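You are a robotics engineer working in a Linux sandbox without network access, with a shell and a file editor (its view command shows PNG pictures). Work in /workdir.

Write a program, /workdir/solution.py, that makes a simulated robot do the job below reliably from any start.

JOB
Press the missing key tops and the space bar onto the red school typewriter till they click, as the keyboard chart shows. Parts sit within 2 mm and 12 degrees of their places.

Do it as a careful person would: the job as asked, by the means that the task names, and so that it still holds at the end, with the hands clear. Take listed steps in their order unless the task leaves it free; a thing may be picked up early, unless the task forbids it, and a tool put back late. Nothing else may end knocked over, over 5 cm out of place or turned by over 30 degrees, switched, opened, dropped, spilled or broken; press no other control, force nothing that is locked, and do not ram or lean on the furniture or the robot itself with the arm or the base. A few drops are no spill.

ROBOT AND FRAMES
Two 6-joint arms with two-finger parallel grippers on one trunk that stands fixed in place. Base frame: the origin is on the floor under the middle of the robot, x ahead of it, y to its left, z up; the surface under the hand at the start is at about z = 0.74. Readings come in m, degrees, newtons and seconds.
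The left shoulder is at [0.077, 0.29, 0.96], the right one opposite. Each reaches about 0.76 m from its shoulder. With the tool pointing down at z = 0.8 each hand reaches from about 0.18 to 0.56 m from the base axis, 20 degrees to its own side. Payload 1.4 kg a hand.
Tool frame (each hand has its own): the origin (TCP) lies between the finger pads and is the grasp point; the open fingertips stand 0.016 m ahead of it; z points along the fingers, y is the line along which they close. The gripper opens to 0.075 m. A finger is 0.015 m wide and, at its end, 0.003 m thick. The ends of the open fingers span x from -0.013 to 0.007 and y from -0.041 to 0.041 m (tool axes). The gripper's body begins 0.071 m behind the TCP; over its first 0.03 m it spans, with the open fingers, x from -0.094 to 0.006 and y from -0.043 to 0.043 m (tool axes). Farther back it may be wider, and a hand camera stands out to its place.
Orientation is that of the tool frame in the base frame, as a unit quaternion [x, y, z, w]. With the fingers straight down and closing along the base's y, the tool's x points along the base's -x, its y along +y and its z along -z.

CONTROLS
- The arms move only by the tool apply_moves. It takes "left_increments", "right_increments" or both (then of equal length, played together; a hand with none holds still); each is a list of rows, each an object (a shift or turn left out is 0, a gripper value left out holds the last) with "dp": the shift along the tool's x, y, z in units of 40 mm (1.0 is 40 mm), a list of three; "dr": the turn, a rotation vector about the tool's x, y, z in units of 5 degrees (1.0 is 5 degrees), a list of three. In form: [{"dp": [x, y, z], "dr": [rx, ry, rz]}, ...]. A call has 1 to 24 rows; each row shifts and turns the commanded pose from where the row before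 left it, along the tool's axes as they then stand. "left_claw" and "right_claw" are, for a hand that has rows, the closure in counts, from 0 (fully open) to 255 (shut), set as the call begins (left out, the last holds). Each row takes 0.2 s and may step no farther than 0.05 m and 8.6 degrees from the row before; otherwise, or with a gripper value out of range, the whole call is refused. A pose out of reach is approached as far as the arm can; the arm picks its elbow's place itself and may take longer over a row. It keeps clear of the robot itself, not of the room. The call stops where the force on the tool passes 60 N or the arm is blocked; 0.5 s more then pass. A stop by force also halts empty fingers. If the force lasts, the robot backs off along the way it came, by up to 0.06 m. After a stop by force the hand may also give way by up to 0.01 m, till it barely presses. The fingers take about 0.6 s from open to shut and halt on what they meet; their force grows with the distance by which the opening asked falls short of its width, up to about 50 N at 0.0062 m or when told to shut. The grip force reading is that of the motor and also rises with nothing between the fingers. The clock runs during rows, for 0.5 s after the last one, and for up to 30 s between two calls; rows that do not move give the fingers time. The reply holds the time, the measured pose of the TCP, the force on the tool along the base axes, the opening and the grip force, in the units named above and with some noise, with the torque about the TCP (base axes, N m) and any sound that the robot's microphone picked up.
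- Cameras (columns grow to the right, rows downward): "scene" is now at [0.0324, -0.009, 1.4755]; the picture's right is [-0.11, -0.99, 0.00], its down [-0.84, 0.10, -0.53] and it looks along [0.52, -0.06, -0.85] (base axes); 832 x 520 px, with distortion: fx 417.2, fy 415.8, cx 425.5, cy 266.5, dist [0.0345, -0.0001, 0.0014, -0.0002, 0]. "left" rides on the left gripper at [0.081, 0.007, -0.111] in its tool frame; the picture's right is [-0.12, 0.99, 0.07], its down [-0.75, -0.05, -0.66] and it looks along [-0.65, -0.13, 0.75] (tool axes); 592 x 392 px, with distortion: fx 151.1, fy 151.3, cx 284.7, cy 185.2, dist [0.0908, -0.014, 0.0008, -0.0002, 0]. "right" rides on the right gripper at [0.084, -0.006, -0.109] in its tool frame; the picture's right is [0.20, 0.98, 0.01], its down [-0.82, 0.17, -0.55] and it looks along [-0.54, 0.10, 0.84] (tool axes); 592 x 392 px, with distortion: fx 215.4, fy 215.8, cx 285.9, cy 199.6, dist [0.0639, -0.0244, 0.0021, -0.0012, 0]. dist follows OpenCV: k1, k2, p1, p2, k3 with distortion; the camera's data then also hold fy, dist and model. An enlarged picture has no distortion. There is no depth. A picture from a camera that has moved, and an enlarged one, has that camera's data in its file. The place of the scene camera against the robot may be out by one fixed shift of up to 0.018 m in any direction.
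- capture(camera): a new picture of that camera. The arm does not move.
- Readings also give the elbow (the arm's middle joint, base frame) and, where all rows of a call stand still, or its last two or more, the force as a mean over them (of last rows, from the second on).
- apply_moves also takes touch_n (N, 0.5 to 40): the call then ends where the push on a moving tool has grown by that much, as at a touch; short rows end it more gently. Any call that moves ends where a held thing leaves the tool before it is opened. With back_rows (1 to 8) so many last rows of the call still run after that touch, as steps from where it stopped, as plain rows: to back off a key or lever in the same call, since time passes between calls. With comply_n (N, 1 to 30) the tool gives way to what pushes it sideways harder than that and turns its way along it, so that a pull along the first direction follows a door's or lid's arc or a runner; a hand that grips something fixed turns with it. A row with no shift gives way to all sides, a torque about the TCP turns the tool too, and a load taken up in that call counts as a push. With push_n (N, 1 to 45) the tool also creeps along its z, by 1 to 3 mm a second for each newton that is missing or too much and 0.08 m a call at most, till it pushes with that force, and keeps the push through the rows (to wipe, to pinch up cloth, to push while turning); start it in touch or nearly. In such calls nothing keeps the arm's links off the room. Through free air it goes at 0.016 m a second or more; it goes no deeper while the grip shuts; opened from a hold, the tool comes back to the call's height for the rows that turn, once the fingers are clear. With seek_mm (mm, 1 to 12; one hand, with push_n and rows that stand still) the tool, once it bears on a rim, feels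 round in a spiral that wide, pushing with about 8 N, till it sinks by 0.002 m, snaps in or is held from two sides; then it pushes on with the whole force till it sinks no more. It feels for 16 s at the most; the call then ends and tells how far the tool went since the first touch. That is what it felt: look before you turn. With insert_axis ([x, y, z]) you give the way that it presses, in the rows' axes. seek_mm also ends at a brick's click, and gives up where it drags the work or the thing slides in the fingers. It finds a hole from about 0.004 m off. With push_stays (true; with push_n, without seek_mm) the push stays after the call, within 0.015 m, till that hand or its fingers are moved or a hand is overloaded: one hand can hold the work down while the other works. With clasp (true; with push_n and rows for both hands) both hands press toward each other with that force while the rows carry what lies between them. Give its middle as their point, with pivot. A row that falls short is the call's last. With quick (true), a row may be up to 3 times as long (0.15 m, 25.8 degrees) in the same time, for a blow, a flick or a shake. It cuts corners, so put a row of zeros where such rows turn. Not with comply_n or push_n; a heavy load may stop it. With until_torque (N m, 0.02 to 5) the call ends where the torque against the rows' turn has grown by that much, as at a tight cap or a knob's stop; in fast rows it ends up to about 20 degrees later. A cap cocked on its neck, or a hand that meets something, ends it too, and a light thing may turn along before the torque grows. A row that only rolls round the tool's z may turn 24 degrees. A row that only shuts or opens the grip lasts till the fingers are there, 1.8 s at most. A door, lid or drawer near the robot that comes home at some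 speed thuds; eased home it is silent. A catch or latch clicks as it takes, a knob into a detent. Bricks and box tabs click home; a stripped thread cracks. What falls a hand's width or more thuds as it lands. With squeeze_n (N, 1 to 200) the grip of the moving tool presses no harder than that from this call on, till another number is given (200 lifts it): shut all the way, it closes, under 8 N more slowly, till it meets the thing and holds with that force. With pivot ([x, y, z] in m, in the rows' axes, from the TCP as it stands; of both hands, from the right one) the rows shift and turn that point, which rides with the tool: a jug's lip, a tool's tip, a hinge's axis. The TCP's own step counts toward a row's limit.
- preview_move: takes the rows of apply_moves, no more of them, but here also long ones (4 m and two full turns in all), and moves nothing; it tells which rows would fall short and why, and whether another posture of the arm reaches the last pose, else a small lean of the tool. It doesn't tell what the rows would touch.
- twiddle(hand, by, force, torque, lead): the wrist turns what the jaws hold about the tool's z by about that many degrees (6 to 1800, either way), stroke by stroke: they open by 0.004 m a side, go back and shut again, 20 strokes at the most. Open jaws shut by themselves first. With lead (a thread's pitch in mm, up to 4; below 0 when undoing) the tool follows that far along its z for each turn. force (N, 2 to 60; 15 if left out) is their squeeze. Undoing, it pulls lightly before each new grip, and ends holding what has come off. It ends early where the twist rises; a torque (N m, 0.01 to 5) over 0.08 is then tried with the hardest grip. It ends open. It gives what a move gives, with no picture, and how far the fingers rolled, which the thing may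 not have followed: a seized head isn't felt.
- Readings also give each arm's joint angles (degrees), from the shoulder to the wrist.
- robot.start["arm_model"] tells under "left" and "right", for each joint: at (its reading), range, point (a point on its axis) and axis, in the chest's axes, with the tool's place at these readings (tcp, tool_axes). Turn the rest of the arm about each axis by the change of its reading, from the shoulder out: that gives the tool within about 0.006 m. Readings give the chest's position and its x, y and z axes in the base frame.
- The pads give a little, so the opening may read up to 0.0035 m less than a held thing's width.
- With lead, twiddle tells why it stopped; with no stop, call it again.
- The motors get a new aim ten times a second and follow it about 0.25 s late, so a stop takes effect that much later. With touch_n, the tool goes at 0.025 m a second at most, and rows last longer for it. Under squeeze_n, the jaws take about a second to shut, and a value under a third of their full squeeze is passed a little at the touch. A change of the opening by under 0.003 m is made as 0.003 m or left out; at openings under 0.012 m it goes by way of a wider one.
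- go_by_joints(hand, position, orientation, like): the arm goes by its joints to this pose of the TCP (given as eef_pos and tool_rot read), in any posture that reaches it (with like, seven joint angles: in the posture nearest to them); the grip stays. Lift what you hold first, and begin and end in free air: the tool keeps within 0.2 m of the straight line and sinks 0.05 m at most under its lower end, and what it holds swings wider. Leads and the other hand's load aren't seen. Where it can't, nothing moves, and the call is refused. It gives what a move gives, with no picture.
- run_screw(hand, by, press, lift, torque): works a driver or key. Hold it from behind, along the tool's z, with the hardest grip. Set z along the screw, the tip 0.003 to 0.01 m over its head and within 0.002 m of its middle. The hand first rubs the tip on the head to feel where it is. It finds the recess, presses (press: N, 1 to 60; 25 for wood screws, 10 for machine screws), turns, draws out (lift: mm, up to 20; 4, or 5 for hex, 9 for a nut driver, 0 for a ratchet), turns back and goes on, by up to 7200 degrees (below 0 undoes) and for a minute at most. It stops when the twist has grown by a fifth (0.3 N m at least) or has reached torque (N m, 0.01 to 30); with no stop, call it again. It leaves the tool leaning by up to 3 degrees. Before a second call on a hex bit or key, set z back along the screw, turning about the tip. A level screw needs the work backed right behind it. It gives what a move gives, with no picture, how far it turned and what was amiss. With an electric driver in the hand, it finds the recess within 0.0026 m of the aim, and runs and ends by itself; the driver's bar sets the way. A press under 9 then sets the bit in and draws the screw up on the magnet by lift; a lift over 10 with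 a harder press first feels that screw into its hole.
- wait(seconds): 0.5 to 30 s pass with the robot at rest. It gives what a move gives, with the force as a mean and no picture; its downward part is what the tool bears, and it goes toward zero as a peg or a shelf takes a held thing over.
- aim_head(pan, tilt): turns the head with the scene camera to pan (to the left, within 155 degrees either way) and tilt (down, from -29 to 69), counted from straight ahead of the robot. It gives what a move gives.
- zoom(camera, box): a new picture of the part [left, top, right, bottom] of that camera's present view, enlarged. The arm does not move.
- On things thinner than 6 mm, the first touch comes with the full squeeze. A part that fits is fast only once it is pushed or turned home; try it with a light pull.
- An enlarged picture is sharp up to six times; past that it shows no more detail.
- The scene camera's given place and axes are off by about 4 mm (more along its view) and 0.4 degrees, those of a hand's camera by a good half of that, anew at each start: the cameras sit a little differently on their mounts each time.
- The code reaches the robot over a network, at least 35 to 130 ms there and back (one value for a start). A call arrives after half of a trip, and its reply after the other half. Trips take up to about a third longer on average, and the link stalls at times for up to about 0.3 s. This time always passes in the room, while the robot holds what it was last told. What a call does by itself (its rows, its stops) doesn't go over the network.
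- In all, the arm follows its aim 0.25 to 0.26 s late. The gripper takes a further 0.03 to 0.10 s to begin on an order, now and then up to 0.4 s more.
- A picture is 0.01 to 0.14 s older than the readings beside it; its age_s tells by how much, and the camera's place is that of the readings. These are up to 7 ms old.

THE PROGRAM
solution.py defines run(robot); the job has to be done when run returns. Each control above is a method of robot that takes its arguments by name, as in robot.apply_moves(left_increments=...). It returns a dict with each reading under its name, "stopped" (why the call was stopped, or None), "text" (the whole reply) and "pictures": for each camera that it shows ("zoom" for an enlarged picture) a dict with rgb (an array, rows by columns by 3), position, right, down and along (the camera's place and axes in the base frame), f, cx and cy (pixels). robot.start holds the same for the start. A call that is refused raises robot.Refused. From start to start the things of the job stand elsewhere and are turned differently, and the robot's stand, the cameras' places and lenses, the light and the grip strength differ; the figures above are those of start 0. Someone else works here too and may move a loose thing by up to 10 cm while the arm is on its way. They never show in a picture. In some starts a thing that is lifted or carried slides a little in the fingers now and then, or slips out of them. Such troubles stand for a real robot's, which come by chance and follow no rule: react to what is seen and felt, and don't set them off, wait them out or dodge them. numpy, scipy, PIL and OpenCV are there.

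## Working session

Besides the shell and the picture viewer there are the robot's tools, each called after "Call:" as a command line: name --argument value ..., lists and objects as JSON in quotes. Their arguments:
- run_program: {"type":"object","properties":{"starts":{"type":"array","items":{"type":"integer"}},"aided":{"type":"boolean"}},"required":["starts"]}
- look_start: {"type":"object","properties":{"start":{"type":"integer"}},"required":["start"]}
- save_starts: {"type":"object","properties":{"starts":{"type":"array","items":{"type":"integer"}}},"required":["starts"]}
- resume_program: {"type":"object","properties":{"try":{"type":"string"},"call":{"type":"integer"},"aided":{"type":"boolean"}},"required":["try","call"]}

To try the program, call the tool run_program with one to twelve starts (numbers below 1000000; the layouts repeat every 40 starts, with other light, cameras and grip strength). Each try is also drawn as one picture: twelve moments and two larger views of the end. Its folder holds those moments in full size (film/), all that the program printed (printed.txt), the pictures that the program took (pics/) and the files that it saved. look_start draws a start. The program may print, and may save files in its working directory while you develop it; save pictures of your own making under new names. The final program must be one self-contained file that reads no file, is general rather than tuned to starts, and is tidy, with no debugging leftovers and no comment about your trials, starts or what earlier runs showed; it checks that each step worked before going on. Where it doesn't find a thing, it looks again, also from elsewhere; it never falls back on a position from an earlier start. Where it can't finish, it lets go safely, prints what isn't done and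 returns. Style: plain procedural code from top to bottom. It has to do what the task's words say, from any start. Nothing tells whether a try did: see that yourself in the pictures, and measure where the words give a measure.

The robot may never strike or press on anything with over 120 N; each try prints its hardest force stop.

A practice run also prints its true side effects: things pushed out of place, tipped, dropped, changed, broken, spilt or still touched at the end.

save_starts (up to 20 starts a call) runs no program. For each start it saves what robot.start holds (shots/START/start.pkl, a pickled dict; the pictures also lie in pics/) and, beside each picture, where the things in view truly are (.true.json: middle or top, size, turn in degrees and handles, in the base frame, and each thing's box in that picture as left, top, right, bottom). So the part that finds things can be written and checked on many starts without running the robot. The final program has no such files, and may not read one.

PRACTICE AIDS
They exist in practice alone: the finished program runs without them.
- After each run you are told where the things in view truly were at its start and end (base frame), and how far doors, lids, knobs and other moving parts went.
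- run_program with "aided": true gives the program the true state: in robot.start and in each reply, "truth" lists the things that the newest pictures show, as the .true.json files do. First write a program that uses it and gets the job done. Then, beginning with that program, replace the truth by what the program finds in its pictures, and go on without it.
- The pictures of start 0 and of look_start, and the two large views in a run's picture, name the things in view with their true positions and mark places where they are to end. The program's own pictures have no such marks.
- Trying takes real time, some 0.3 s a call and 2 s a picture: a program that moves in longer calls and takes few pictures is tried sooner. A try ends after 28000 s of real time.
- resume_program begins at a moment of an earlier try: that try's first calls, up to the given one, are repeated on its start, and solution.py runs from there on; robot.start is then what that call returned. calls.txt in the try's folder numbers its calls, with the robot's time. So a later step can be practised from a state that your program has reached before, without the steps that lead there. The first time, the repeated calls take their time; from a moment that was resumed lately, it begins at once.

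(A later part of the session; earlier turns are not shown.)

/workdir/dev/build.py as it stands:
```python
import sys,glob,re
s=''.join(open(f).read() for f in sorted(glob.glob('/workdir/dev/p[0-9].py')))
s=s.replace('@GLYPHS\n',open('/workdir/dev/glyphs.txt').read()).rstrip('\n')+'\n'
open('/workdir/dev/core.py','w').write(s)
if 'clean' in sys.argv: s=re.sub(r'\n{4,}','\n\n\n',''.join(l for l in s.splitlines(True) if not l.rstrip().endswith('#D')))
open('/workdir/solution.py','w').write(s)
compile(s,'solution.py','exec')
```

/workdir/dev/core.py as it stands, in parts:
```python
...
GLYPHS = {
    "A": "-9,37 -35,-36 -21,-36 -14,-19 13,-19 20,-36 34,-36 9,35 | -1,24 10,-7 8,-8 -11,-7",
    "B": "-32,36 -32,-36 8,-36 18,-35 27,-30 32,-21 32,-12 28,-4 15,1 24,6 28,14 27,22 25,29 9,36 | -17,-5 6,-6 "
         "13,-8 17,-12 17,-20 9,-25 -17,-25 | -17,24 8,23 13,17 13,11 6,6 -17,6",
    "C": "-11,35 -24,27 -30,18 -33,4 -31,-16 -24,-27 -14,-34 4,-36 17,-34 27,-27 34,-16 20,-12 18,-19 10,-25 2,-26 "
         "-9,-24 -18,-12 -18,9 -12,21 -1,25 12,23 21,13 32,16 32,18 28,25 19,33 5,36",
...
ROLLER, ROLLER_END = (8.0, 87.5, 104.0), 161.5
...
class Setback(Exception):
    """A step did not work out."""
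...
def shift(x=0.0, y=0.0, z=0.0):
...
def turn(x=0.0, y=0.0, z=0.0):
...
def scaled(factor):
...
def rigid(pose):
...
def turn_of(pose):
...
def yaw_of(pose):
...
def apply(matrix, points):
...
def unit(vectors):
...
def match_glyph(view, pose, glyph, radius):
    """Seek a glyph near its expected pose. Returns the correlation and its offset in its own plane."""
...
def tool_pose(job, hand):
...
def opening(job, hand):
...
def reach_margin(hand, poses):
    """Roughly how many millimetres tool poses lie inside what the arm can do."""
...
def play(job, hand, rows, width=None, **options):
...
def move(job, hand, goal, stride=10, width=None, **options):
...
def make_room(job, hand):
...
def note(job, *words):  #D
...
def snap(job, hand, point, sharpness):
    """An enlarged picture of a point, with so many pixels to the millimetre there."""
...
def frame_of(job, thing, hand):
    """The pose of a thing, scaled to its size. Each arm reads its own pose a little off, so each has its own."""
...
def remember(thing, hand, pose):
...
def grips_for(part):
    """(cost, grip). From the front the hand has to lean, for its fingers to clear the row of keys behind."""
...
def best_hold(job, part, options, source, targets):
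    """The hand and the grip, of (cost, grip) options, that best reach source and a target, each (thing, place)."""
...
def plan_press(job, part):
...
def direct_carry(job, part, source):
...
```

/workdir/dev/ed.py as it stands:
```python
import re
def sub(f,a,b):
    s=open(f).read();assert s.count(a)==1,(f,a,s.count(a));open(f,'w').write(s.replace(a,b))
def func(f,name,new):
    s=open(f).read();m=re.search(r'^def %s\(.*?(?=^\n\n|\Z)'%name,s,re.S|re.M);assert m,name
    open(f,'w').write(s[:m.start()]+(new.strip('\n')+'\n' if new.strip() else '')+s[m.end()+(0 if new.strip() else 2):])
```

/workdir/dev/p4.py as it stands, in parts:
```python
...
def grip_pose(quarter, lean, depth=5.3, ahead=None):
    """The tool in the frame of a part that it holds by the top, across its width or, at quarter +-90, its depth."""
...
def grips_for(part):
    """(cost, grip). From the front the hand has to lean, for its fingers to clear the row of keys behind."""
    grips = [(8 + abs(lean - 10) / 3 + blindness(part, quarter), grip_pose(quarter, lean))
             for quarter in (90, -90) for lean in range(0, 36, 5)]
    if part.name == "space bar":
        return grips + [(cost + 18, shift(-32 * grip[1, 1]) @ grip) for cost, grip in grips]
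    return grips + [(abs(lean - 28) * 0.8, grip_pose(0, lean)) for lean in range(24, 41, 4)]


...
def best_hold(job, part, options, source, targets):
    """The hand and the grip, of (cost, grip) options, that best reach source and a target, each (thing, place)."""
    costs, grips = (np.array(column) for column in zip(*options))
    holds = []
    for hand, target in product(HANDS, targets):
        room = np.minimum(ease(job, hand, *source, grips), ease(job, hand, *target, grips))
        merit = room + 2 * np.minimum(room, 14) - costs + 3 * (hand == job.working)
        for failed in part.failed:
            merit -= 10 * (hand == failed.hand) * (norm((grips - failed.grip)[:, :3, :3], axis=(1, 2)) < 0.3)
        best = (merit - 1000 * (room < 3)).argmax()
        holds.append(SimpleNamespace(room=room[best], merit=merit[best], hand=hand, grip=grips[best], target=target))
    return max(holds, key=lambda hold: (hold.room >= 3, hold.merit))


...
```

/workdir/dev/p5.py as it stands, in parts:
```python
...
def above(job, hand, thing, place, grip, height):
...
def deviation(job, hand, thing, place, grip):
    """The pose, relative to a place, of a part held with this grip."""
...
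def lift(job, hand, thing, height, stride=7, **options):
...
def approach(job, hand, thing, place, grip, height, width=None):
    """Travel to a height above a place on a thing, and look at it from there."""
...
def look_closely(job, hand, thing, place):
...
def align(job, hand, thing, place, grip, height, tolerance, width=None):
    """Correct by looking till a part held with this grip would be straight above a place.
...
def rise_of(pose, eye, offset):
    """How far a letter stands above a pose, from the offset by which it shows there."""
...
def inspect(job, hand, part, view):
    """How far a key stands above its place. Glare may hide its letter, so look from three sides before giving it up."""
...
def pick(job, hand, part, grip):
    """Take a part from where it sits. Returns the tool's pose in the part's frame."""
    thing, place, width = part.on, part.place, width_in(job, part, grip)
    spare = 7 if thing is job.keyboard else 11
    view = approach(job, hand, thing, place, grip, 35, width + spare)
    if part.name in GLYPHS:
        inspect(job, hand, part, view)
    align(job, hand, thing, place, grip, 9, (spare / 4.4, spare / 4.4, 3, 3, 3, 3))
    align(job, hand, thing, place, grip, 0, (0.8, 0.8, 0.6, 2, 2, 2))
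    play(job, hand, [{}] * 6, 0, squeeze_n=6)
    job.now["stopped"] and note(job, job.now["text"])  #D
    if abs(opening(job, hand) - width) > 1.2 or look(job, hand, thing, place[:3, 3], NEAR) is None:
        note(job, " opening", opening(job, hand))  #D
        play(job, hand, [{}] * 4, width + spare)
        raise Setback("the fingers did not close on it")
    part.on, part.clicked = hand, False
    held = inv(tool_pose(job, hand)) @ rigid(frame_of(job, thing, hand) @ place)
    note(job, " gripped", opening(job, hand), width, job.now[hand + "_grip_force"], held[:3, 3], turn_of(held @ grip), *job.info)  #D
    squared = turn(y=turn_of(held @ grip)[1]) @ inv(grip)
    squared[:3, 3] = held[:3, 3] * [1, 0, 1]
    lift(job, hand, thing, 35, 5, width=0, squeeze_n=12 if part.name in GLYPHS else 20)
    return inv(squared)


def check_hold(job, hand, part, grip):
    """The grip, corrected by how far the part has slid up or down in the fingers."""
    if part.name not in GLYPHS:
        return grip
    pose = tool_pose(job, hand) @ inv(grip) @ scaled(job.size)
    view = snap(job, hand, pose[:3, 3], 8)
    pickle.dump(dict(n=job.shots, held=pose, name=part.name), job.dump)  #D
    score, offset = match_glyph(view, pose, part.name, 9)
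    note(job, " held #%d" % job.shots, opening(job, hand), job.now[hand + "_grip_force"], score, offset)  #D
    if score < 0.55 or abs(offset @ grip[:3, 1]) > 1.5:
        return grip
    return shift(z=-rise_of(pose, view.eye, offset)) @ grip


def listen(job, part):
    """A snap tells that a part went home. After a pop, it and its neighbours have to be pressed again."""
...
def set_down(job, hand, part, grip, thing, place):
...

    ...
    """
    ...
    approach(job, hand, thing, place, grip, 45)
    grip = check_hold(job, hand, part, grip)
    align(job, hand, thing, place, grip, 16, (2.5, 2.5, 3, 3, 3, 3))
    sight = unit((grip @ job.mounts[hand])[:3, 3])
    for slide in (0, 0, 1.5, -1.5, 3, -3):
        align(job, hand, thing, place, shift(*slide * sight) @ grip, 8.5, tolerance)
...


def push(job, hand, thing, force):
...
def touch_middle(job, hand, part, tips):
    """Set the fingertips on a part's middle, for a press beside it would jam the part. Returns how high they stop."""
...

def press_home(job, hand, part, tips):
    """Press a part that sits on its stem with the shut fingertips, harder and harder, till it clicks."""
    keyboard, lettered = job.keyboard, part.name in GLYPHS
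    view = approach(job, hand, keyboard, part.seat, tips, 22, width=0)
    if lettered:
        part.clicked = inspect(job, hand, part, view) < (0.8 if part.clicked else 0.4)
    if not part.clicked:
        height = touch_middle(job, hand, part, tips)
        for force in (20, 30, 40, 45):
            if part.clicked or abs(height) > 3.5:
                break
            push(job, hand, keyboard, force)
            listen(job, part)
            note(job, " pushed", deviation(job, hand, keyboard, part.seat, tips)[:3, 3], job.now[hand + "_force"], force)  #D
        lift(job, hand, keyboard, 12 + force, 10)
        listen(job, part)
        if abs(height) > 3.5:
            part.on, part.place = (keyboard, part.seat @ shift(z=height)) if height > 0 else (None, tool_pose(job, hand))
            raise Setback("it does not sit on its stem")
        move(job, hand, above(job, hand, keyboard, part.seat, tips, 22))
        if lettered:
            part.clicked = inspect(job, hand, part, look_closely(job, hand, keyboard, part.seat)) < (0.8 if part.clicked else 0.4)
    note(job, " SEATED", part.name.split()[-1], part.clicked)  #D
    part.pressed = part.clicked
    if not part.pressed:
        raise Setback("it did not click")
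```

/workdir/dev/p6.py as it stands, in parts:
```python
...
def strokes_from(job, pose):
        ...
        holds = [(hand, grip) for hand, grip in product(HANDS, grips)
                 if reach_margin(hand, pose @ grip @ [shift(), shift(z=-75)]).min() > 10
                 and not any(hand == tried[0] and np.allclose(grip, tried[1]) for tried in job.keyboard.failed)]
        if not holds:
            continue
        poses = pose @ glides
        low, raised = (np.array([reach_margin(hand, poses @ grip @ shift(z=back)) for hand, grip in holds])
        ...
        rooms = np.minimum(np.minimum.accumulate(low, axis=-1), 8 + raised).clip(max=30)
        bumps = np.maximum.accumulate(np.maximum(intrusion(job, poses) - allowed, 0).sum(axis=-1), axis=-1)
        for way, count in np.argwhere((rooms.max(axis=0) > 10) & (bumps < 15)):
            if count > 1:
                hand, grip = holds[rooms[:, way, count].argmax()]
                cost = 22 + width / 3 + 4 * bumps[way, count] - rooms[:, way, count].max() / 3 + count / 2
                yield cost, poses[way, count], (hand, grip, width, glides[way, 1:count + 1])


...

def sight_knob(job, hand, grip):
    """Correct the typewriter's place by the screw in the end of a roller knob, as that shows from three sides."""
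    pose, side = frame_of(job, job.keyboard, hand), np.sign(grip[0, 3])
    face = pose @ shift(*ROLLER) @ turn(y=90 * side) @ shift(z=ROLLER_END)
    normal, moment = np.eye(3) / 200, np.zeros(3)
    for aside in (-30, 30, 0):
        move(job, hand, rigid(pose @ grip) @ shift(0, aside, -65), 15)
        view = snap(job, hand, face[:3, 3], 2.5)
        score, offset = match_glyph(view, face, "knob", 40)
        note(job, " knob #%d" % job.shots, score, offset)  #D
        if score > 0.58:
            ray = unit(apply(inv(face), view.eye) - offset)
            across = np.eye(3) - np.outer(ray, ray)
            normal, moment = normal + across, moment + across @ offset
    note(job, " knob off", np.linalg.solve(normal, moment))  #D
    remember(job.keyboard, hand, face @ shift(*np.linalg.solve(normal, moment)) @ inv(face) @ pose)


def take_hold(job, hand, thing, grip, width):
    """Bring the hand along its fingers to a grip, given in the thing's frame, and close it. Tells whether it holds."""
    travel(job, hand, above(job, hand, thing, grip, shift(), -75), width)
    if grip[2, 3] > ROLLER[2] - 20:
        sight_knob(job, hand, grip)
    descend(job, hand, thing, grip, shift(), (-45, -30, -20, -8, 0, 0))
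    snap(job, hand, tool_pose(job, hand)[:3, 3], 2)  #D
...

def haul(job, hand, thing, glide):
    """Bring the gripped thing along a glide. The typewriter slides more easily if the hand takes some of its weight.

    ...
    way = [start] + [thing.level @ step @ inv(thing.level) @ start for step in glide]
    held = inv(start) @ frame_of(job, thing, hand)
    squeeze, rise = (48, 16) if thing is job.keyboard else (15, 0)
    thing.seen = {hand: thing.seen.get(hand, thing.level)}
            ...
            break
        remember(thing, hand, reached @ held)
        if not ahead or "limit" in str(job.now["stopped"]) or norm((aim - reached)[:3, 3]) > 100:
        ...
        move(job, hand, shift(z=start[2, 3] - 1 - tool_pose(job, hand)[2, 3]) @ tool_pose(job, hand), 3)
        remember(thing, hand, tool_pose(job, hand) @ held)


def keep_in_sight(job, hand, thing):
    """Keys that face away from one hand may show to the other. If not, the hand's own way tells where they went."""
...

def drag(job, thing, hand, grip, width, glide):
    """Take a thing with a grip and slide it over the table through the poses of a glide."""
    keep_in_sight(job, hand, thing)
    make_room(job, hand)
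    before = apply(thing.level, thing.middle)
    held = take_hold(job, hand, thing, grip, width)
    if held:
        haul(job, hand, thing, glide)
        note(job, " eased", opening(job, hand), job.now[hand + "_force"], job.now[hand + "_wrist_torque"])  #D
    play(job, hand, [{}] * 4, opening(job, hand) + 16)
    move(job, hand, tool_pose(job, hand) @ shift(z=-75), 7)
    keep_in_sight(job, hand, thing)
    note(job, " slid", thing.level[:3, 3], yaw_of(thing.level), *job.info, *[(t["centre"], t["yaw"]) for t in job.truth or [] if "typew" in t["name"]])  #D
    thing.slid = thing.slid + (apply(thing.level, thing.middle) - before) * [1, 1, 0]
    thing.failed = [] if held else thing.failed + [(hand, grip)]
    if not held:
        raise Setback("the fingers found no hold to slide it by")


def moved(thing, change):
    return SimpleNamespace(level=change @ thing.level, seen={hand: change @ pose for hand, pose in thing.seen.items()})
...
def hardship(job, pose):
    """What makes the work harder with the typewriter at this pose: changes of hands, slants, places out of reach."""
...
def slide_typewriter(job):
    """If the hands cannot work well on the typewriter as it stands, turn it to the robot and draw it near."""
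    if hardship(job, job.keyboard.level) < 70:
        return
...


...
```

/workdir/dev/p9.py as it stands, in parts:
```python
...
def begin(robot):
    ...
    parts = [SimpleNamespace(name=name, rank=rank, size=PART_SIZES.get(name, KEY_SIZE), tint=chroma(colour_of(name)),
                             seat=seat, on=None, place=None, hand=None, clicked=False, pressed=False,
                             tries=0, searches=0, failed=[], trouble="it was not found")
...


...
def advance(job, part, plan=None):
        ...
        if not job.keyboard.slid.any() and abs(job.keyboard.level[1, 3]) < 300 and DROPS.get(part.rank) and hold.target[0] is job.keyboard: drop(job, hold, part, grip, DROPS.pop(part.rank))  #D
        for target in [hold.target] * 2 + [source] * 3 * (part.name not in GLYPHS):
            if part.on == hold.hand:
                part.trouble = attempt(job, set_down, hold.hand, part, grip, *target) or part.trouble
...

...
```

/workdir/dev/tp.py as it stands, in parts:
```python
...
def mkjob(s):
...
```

```bash
cd /workdir; grep -B7 -A1 "does not sit" runs/03[0-7]*/log.txt | sed -E 's/runs\///; s/_start/_/; s/.log.txt//; s/ +/ /g' | cut -c1-140 | grep -E "PRESS|inspect|touched|SETBACK|PART|FETCH" | head -40; python3 - <<'EOF'
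import re,glob,numpy as np
D=[]
for d in sorted(glob.glob('/workdir/runs/03[67]*/log.txt')):
    t=open(d).read()
    for b in re.split(r'\n(?= *[\d.]+ (?:PART|PRESS|STROKES|FETCH))',t)[1:]:
        i=re.search(r'inspect #\d+ \S+ .* (\S+)\n',b);k=re.findall(r'touched \[ *(\S+) +(\S+) +(\S+?) *\]',b)
        if 'PRESS' in b[:20] and i and k: D.append((float(i[1]),float(k[-1][2])))
D=np.array(D);print(len(D),np.percentile(D,[0,1,5,50,95,99,100],axis=0).round(1).T, D[D[:,1]>2.8],D[D[:,0]>2.5])
EOF
```

```text
036_59-1576.0 inspect #715 0.74 [-0.34 1.7 0. ] 1.51
036_59-1581.7 touched [-0.41 -2.75 -0.11] [-1.3, -1.0, 9.4] #718 (26, 26, 0, 0, 0.05) [-0.6, 0.9, -1.3]
036_59-1586.7 touched [0.16 2.76 3.53] [-2.1, -1.9, 9.7] #720 (27, 28, 0, 0, 0.04) [-0.7, 0.6, -0.8]
036_59:1588.3 SETBACK it does not sit on its stem
036_59-1590.5 PART G right 35.0 -90.0 10.0 [ -7.52 -86.35] 145.22
387 [[ 0.8  0.9  1.   1.3  1.6  1.6  1.8]
 [-0.5 -0.4 -0.1  0.1  1.   1.1  3.5]] [[1.51 3.53]
 [1.32 3.18]] []
```

```bash
cd /workdir/dev; mkdir -p bak37; cp p?.py bak37/; python3 - <<'EOF'
from ed import sub,func
# shallower hold for the wide SHIFT keys
sub('p4.py','''    return grips + [(abs(lean - 28) * 0.8, grip_pose(0, lean)) for lean in range(24, 41, 4)]''',
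'''    depth = 4.5 if part.name == "SHIFT" else 5.3
    return grips + [(abs(lean - 28) * 0.8, grip_pose(0, lean, depth)) for lean in range(24, 41, 4)]''')
sub('p4.py','merit -= 10 * (hand == failed.hand)','merit -= 18 * (hand == failed.hand)')
func('p5.py','check_hold','''
def check_hold(job, hand, part, grip):
    """The grip, corrected by how far the part has slid up or down in the fingers, and how clearly its letter shows."""
    if part.name not in GLYPHS:
        return grip, 1
    pose = tool_pose(job, hand) @ inv(grip) @ scaled(job.size)
    view = snap(job, hand, pose[:3, 3], 8)
    pickle.dump(dict(n=job.shots, held=pose, name=part.name), job.dump)  #D
    score, offset = match_glyph(view, pose, part.name, 9)
    note(job, " held #%d" % job.shots, opening(job, hand), job.now[hand + "_grip_force"], score, offset)  #D
    if score > 0.56 and abs(offset @ grip[:3, 1]) < 1.5:
        grip = shift(z=-rise_of(pose, view.eye, offset)) @ grip
    return grip, score
''')
sub('p5.py','''    grip = check_hold(job, hand, part, grip)
    align(job, hand, thing, place, grip, 16''','''    grip, _ = check_hold(job, hand, part, grip)
    align(job, hand, thing, place, grip, 16''')
sub('p5.py','''    sight = unit((grip @ job.mounts[hand])[:3, 3])
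''','''    sight, clearest = unit((grip @ job.mounts[hand])[:3, 3]), 0
''')
sub('p5.py','''        grip = check_hold(job, hand, part, grip)
        trial =''','''        grip, clarity = check_hold(job, hand, part, grip)
        clearest = max(clearest, clarity)
        if clarity < 0.5 and clearest > 0.66:
            part.askew = True
            raise Setback("it has turned in the fingers")
        trial =''')
sub('p5.py','''    part.on, part.clicked = hand, False
''','''    part.on, part.clicked, part.askew = hand, False, False
''')
sub('p9.py','clicked=False, pressed=False,','askew=False, clicked=False, pressed=False,')
sub('p9.py','''        for target in [hold.target] * 2 + [source] * 3 * (part.name not in GLYPHS):
            if part.on == hold.hand:''','''        for target in [hold.target] * 2 + [source] * 2:
            if part.on == hold.hand and not part.askew:''')
func('p5.py','press_home','''
def press_home(job, hand, part, tips):
    """Press a part that sits on its stem with the shut fingertips, harder and harder, till it clicks."""
    keyboard, lettered = job.keyboard, part.name in GLYPHS
    view = approach(job, hand, keyboard, part.seat, tips, 22, width=0)
    if lettered:
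        rise = inspect(job, hand, part, view)
        part.clicked = rise < (0.8 if part.clicked else 0.4)
    if not part.clicked:
        height = touch_middle(job, hand, part, tips)
        height = np.clip(height, 0, rise) if lettered else height
        for force in (20, 30, 40, 45):
            if part.clicked or abs(height) > 3.5:
                break
            push(job, hand, keyboard, force)
            listen(job, part)
            note(job, " pushed", deviation(job, hand, keyboard, part.seat, tips)[:3, 3], job.now[hand + "_force"], force)  #D
        lift(job, hand, keyboard, 12 + force, 10)
        listen(job, part)
        if abs(height) > 3.5:
            part.on, part.place = (keyboard, part.seat @ shift(z=height)) if height > 0 else (None, tool_pose(job, hand))
            raise Setback("it does not sit on its stem")
        move(job, hand, above(job, hand, keyboard, part.seat, tips, 22))
        if lettered:
            rise = inspect(job, hand, part, look_closely(job, hand, keyboard, part.seat))
            part.clicked = rise < (0.8 if part.clicked else 0.4)
    note(job, " SEATED", part.name.split()[-1], part.clicked)  #D
    part.pressed = part.clicked
    if not part.pressed:
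        raise Setback("it did not click")
''')
func('p6.py','sight_knob','''
def sight_knob(job, hand, grip):
    """Correct the typewriter's place by the screw in the end of a roller knob, as that shows from several sides."""
    pose, side = frame_of(job, job.keyboard, hand), np.sign(grip[0, 3])
    face = pose @ shift(*ROLLER) @ turn(y=90 * side) @ shift(z=ROLLER_END)
    sights, screw = [], np.zeros(3)
    for aside, higher in ((-30, 0), (30, 0), (0, 0), (-45, 20), (45, 20), (0, 20)):
        change = face @ shift(*screw) @ inv(face)
        move(job, hand, shift(z=higher) @ rigid(change @ pose @ grip) @ shift(0, aside, -70), 15)
        view = snap(job, hand, apply(face, screw), 2.5)
        score, offset = match_glyph(view, face, "knob", 55)
        note(job, " knob #%d" % job.shots, score, offset)  #D
        if score > 0.58:
            ray = unit(apply(inv(face), view.eye) - offset)
            sights.append((np.eye(3) - np.outer(ray, ray), offset))
            screw = np.linalg.solve(sum(across for across, _ in sights) + np.eye(3) / 200,
                                    sum(across @ offset for across, offset in sights))
        if len(sights) == 3:
            break
    note(job, " knob off", screw, *[norm(across @ (screw - offset)) for across, offset in sights])  #D
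    if len(sights) < 2 or max(norm(across @ (screw - offset)) for across, offset in sights) > 6:
        raise Setback("the knob to slide it by was not seen")
    remember(job.keyboard, hand, face @ shift(*screw) @ inv(face) @ pose)
''')
sub('p6.py','''                 if reach_margin(hand, pose @ grip @ [shift(), shift(z=-75)]).min() > 10
                 and not any(hand == tried[0] and np.allclose(grip, tried[1]) for tried in job.keyboard.failed)]
        if not holds:
            continue
''','''                 if reach_margin(hand, pose @ grip @ [shift(), shift(z=-75)]).min() > 10]
        if not holds:
            continue
        failures = [sum(hand == tried[0] and np.allclose(grip, tried[1]) for tried in job.keyboard.failed)
                    for hand, grip in holds]
''')
sub('p6.py','''        bumps = np.maximum.accumulate(''','''        merits = np.where(rooms > 10, rooms / 3 - 25 * np.reshape(failures, (-1, 1, 1)), -np.inf)
        bumps = np.maximum.accumulate(''')
sub('p6.py','''holds[rooms[:, way, count].argmax()]''','''holds[merits[:, way, count].argmax()]''')
sub('p6.py','''- rooms[:, way, count].max() / 3 + count / 2''','''- merits[:, way, count].max() + count / 2''')
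func('p6.py','drag','''
def drag(job, thing, hand, grip, width, glide):
    """Take a thing with a grip and slide it over the table through the poses of a glide."""
    thing.failed.append((hand, grip))
    keep_in_sight(job, hand, thing)
    make_room(job, hand)
    held = take_hold(job, hand, thing, grip, width)
    before = thing.level
    if held:
        haul(job, hand, thing, glide)
        note(job, " eased", opening(job, hand), job.now[hand + "_force"], job.now[hand + "_wrist_torque"])  #D
    play(job, hand, [{}] * 4, opening(job, hand) + 16)
    move(job, hand, tool_pose(job, hand) @ shift(z=-75), 7)
    keep_in_sight(job, hand, thing)
    note(job, " slid", thing.level[:3, 3], yaw_of(thing.level), *job.info, *[(t["centre"], t["yaw"]) for t in job.truth or [] if "typew" in t["name"]])  #D
    thing.slid = thing.slid + (apply(thing.level, thing.middle) - apply(before, thing.middle)) * [1, 1, 0]
    if not held or norm(((thing.level - before) @ grip)[:2, 3]) < 10:
        raise Setback("it could not be slid within reach")
    thing.failed.clear()
''')
sub('p6.py','job.keyboard.level) < 70','job.keyboard.level) < 100')
EOF
grep -h "knob" ../runs/037_start{73,59}/log.txt ../runs/036_start{19,33,73,99,59}/log.txt | awk '{print $3,$4,$5,$6,$7}' | tr '\n' ';' | cut -c1-2500; cat tp.py | head -40
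```

```text
#81 0.78 [ 1.11 -0.09;#82 0.78 [ 2.89 -0.61;#83 0.72 [ 0.59 -0.64;off [ 2.17 -0.4 -1.32];#94 0.75 [-4.66 7.61 0.;#95 0.8 [-5.33 4.23 0.;#96 0.77 [-5.08 5.36 0.;off [ 1.06 6.7 -8.65];#107 0.7 [-14.88 10.82 0.;#108 0.7 [-5.91 9.11 0.;#109 0.75 [-11.38 10.19 0.;off [-9.22 9.74 -1.65] ;#120 0.73 [-34.15 11.97 0.;#121 0.77 [-21.02 7.98 0.;#122 0.72 [-28.2 9.89 0.;off [-24.41 9.72 -6.38] ;#133 0.4 [-14.18 -6.02 0.;#134 0.47 [-11.53 -24.92 0.;#135 0.41 [-11.9 -18.03 0.;off [0. 0. 0.] ;#144 0.38 [-3.86 28.08 0.;#145 0.4 [-11.92 -25.11 0.;#146 0.4 [-1.5 32.4 0.;off [0. 0. 0.] ;#155 0.38 [-13.59 -6.23 0.;#156 0.5 [ -9.52 -26.22;#157 0.37 [-12.39 -16.82 0.;off [0. 0. 0.] ;#166 0.37 [-1.69 26.13 0.;#167 0.46 [ 4.32 24.9;#168 0.45 [-1.08 33.96 0.;off [0. 0. 0.] ;#177 0.4 [-12.78 -4.97 0.;#178 0.46 [ 3.97 23.69;#179 0.41 [-12.85 -14.36 0.;off [0. 0. 0.] ;#188 0.4 [-6.15 28.75 0.;#189 0.0 [0. 0. 0.];#190 0.38 [-5.44 30.8 0.;off [0. 0. 0.] ;#197 0.4 [-20.51 -4.5 0.;#198 0.79 [-37.95 24.31 0.;#199 0.42 [-11.69 32.07 0.;off [-28.78 28.3 -11.93] ;#208 0.37 [-2.65 25.71 0.;#209 0.47 [ 4.5 23.72;#210 0.35 [-35.07 31.28 0.;off [0. 0. 0.] ;#219 0.38 [-13.97 -4.2 0.;#220 0.49 [-10.8 -24.86 0.;#221 0.39 [-2.57 35.29 0.;off [0. 0. 0.] ;#230 0.37 [-3.4 28.15 0.;#231 0.5 [ -9.89 -23.74;#232 0.44 [-1.95 33.93 0.;off [0. 0. 0.] ;#241 0.39 [-13.79 -5.1 0.;#242 0.51 [-10.33 -25.11 0.;#243 0.41 [-0.85 31. 0.;off [0. 0. 0.] ;#252 0.36 [-2.33 26.09 0.;#253 0.46 [ -9.76 -23.52;#254 0.46 [-11.48 -18.02 0.;off [0. 0. 0.] ;#263 0.31 [-2.58 25.73 0.;#264 0.47 [-10.73 -25.33 0.;#265 0.45 [-1.58 30.88 0.;off [0. 0. 0.] ;#274 0.41 [-14.44 -5.71 0.;#275 0.52 [-10.21 -23.34 0.;#276 0.42 [-1.23 32.12 0.;off [0. 0. 0.] ;#285 0.4 [-13.79 -5.36 0.;#286 0.48 [ 4.43 22.68;#287 0.42 [-1.43 33.25 0.;off [0. 0.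 0.] ;#296 0.31 [-1.15 25.31 0.;#297 0.46 [-10.5 -24.04 0.;#298 0.44 [-1.31 30.82 0.;off [0. 0. 0.] ;#307 0.37 [-2.39 28.03 0.;#308 0.53 [-11.07 -23.96 0.;#309 0.44 [-13.5 -15.71 0.;off [0. 0. 0.] ;#318 0.41 [-6.21 28.05 0.;#319 0.0 [0. 0. 0.];#320 0.39 [-5.78 32.63 0.;off [0. 0. 0.] ;#327 0.38 [-20.49 -4.4 0.;#328 0.79 [-37.96 25.29 0.;#329 0.38 [-11.49 32.91 0.;off [-29.33 29.27 -11.29] ;#339 0.36 [-30.95 26.84 0.;#340 0.53 [-36.12 11.53 0.;#341 0.34 [-37.03 32.52 0.;off [0. 0. 0.] ;#84 0.83 [-5.83 -7.92 0.;#85 0.82 [-10.69 -4.86 0.;#86 0.82 [-8.66 -6.88 0.;off [-8.76 -6.43 -7.72] ;#97 0.82 [-5.55 -5.21 0.;#98 0.82 [-10.44 -2.44 0.;#99 0.82 [-8.62 -4.66 0.;off [-8.54 -3.87 -7.37] ;#120 0.75 [-3.08 1.1
import sys,time
from reach import layout
from core import *
def mkjob(s):
    sc,W,R=layout(s) if s!=17 else (0.97,shift(.369,.444,.74)@turn(z=34)@shift(-.005),dict(left=shift(.039,.497,.76)@turn(z=-52),right=shift(.455,.08,.76)@turn(z=-37)))
    parts=[SimpleNamespace(name=name, size=PART_SIZES.get(name, KEY_SIZE), seat=shift(x + pitch * i, y, z),on=None, place=None, clicked=False,failed=[]) for names, x, pitch, y, z in MISSING_ROWS for i, name in enumerate(names)]
    [setattr(p,"rank",i) for i,p in enumerate(parts)];job=SimpleNamespace(parts=parts,size=sc,keyboard=new_keyboard(),racks=[],working=None);W[:3,3]*=1000;job.keyboard.level=W
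    for h,names in (('right','B X SHIFT C J F M A H'),('left','S N K L SHIFT G V D Z')):
        r=new_rack();r.level=R[h].copy();r.level[:3,3]*=1000;job.racks.append(r)
        for n,peg in zip(names.split(),PEGS):
            p=next(p for p in parts if p.name==n and p.on is None);p.on,p.place=r,shift(*peg)
    job.racks[0].back=BOARD_BACKS[1];parts[0].on,parts[0].place=job.racks[0],shift(*BAR_PEGS)
    return job
if __name__=='__main__':
  for s in map(int,sys.argv[1:]):
    job=mkjob(s);t=time.time();P=job.keyboard.level;out=[];a0=hardship(job,P)
    for done in range(10):
        st = plan_strokes(job)
        if not st: break
        h,g,_,gl=st[0];hd=g;I=intrusion(job,P@gl).max(0);P=P@gl[-1];job.keyboard.level=P
        out.append('| %s%d,%d q%d l%d n%d/%d>(%d,%d,%d) i%d'%(h[0],hd[0,3],hd[1,3],round(yaw_of(g)-90),round(np.degrees(np.arcsin(-g[2,0]))),len(gl),len(st),*P[:2,3],yaw_of(P)+90,I.max()))
    pl=plan_pull(job,7)
    if a0>5:print(s,round(a0),*out,'=>',round(hardship(job,P)),' '.join(p.name[:2] for p in job.parts for c in [direct_carry(job,p,(p.on,p.place))] if c.room<12),'pull',None if pl is None else round(norm(pl)),'%.0fs'%(time.time()-t))
```

Call:
look_start --start 17

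```text
clock: 0.0
left_eef_pos: [0.2849, 0.3691, 0.9976]
left_tool_rot: [0.001, 1.0, 0.003, 0.002]
left_force: [-0.3, 0.0, 0.4]
left_wrist_torque: [0.0, 0.0, -0.02]
left_width: 0.0751
left_grip_force: 0.2
left_joint angles: [-14.2, 1.0, 0.0, 99.5, 79.2, 90.3, -14.3]
left_elbow: [0.0841, 0.3061, 1.224]
right_eef_pos: [0.3075, -0.2995, 0.8843]
right_tool_rot: [-0.001, 1.0, 0.002, 0.0]
right_force: [-0.4, -0.3, 0.3]
right_wrist_torque: [0.0, 0.04, -0.02]
right_width: 0.0751
right_grip_force: 0.2
right_joint angles: [0.1, 8.4, 0.0, 117.9, 53.7, 89.8, -0.1]
right_elbow: [0.1191, -0.2999, 1.2211]
chest position: [-0.0001, 0.0001, 0.9599]
chest axes: [[1.0, 0.0, 0.0], [0.0, 1.0, 0.0], [0.0, 0.0, 1.0]]
pictures: runs/038_start17/pics/000_scene.png, runs/038_start17/pics/000_right.png, runs/038_start17/pics/000_left.png
```

View /workdir/runs/038_start17/pics/000_scene.png

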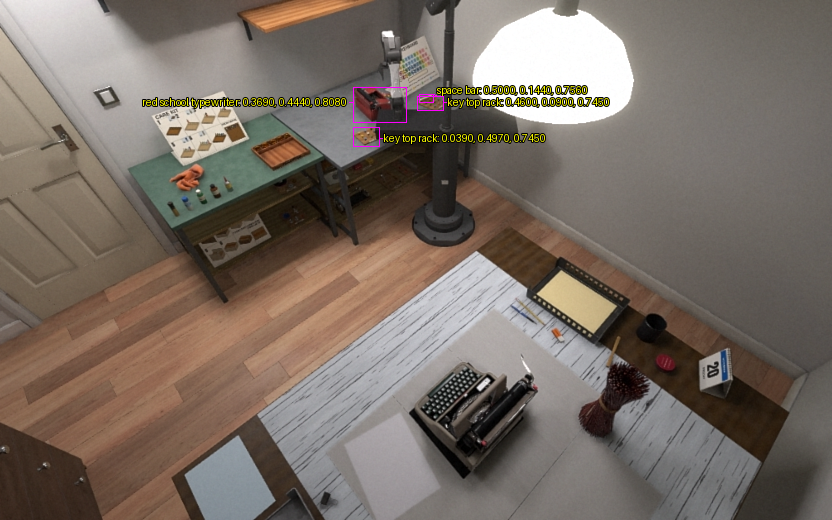

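```bash
cd /workdir; ls -d runs/*start17 runs/*start117 runs/*start57; grep -c "def sight_knob" dev/p6.py; grep -n "askew" dev/p?.py | cut -c1-120; python3 dev/sh.py 4 400 037_start73 120 133 134 135 197 198 199 145
```

```text
runs/030_start17
runs/031_start17
runs/033_start17
runs/037_start117
runs/038_start17
1
dev/p5.py:111:    part.on, part.clicked, part.askew = hand, False, False
dev/p5.py:169:            part.askew = True
dev/p7.py:139:    """Bring a key that fell, or sits askew in the fingers, to a rack's board, and tip it there till it is
dev/p9.py:6:                             seat=seat, on=None, place=None, hand=None, askew=False, clicked=False, pressed=
dev/p9.py:70:            if part.on == hold.hand and not part.askew:ls: cannot access 'runs/*start57': No such file or directory
```

View /workdir/tmp/a.png

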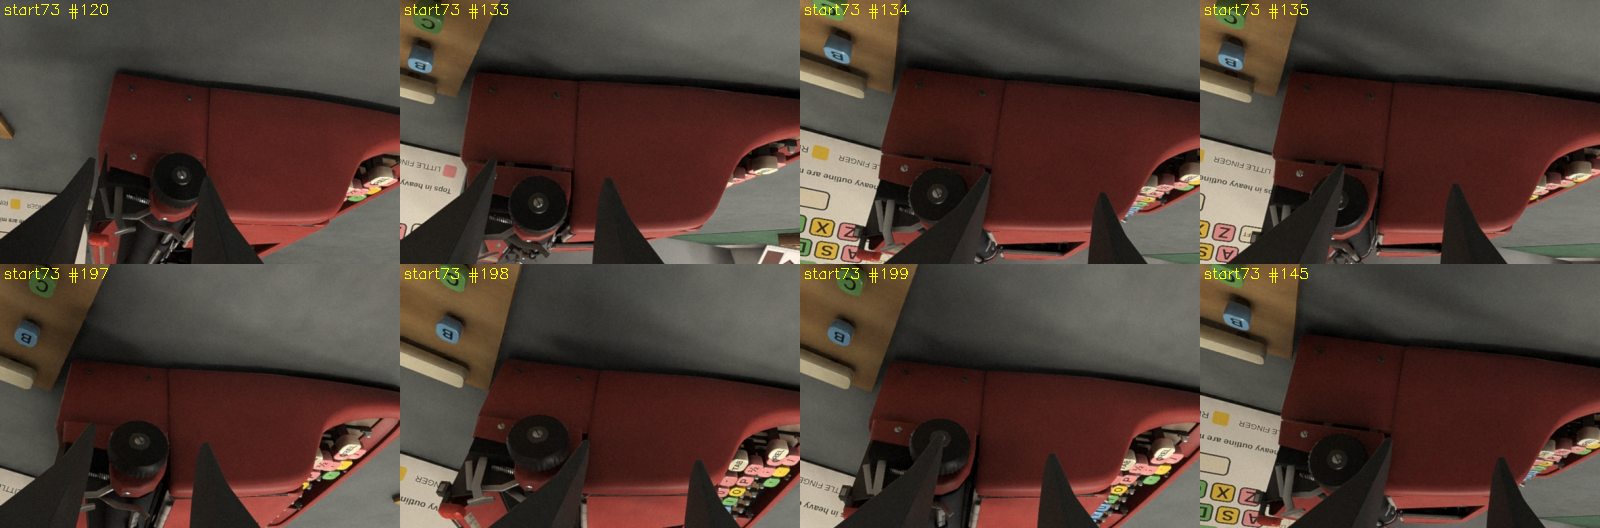

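```bash
cd /workdir/dev; python3 - <<'EOF'
from ed import sub,func
sub('p6.py','''def haul(job, hand, thing, glide):''','''def level_motion(start, end):
    """What a motion of the hand amounts to for a thing that stays on the table."""
    return shift(*end[:2, 3]) @ turn(z=turn_of(end @ inv(start))[2]) @ shift(*-start[:2, 3])


def haul(job, hand, thing, glide):''')
sub('p6.py','    held = inv(start) @ frame_of(job, thing, hand)\n','    stood = frame_of(job, thing, hand)\n')
sub('p6.py','remember(thing, hand, reached @ held)','remember(thing, hand, level_motion(start, reached) @ stood)')
sub('p6.py','remember(thing, hand, tool_pose(job, hand) @ held)','remember(thing, hand, level_motion(start, tool_pose(job, hand)) @ stood)')
EOF
cd ..; python3 dev/build.py; cd dev; python3 - <<'EOF'
from tp import *
job=mkjob(17)
print('kb',job.keyboard.level[:3,3],yaw_of(job.keyboard.level),'hardship',hardship(job,job.keyboard.level))
for p in job.parts:
    src=(p.on,p.place);a=best_hold(job,p,grips_for(p),src,[src]);c=direct_carry(job,p,src);pr=plan_press(job,p)
    print(p.name[:5],'src %s %.0f'%(a.hand[0],a.room),'carry %.0f'%c.room,'press %s %.0f'%(pr.hand[0],pr.room),end=' | ')
EOF
echo; python3 tp.py 17; head -c 1800 ../runs/033_start17/log.txt | grep -E "found|SETBACK"; python3 sm.py 033_start17 | cut -c1-200
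```

```text
kb [364.85 441.2  740.  ] 34.00000000000001 hardship 1929.0458273397624
space src l 35 carry 35 press l 35 | SHIFT src l 35 carry 31 press l 35 | M src l 35 carry 35 press l 35 | N src l 24 carry -6 press l 35 | B src l 35 carry 35 press l 35 | V src l -3 carry -33 press l 35 | C src l 35 carry 35 press l 35 | X src l 35 carry 35 press l 35 | Z src l -56 carry -56 press l 35 | SHIFT src l -26 carry -46 press l 35 | L src l 35 carry 6 press l 35 | K src l -21 carry -35 press l 35 | J src l 35 carry 35 press l 35 | H src r 35 carry 35 press l 35 | G src l -29 carry -45 press l 35 | F src l 35 carry 35 press l 35 | D src l -29 carry -65 press l 35 | S src l 35 carry -12 press l 35 | A src l 35 carry 35 press l 35 | 
17 1929 => 1929 N V Z SH L K G D S pull 0 13s
   8.5 found #12 (7, 7, 38, 38, 0.31) [449.97  93.01 754.79] -35.34
  28.4 found #34 (17, 17, 0, 0, 0.34) [388.96 460.74 735.99] 35.18
  31.7 SETBACK the typewriter and its two racks were not all found
== 033_start17 drags 0  | 
```

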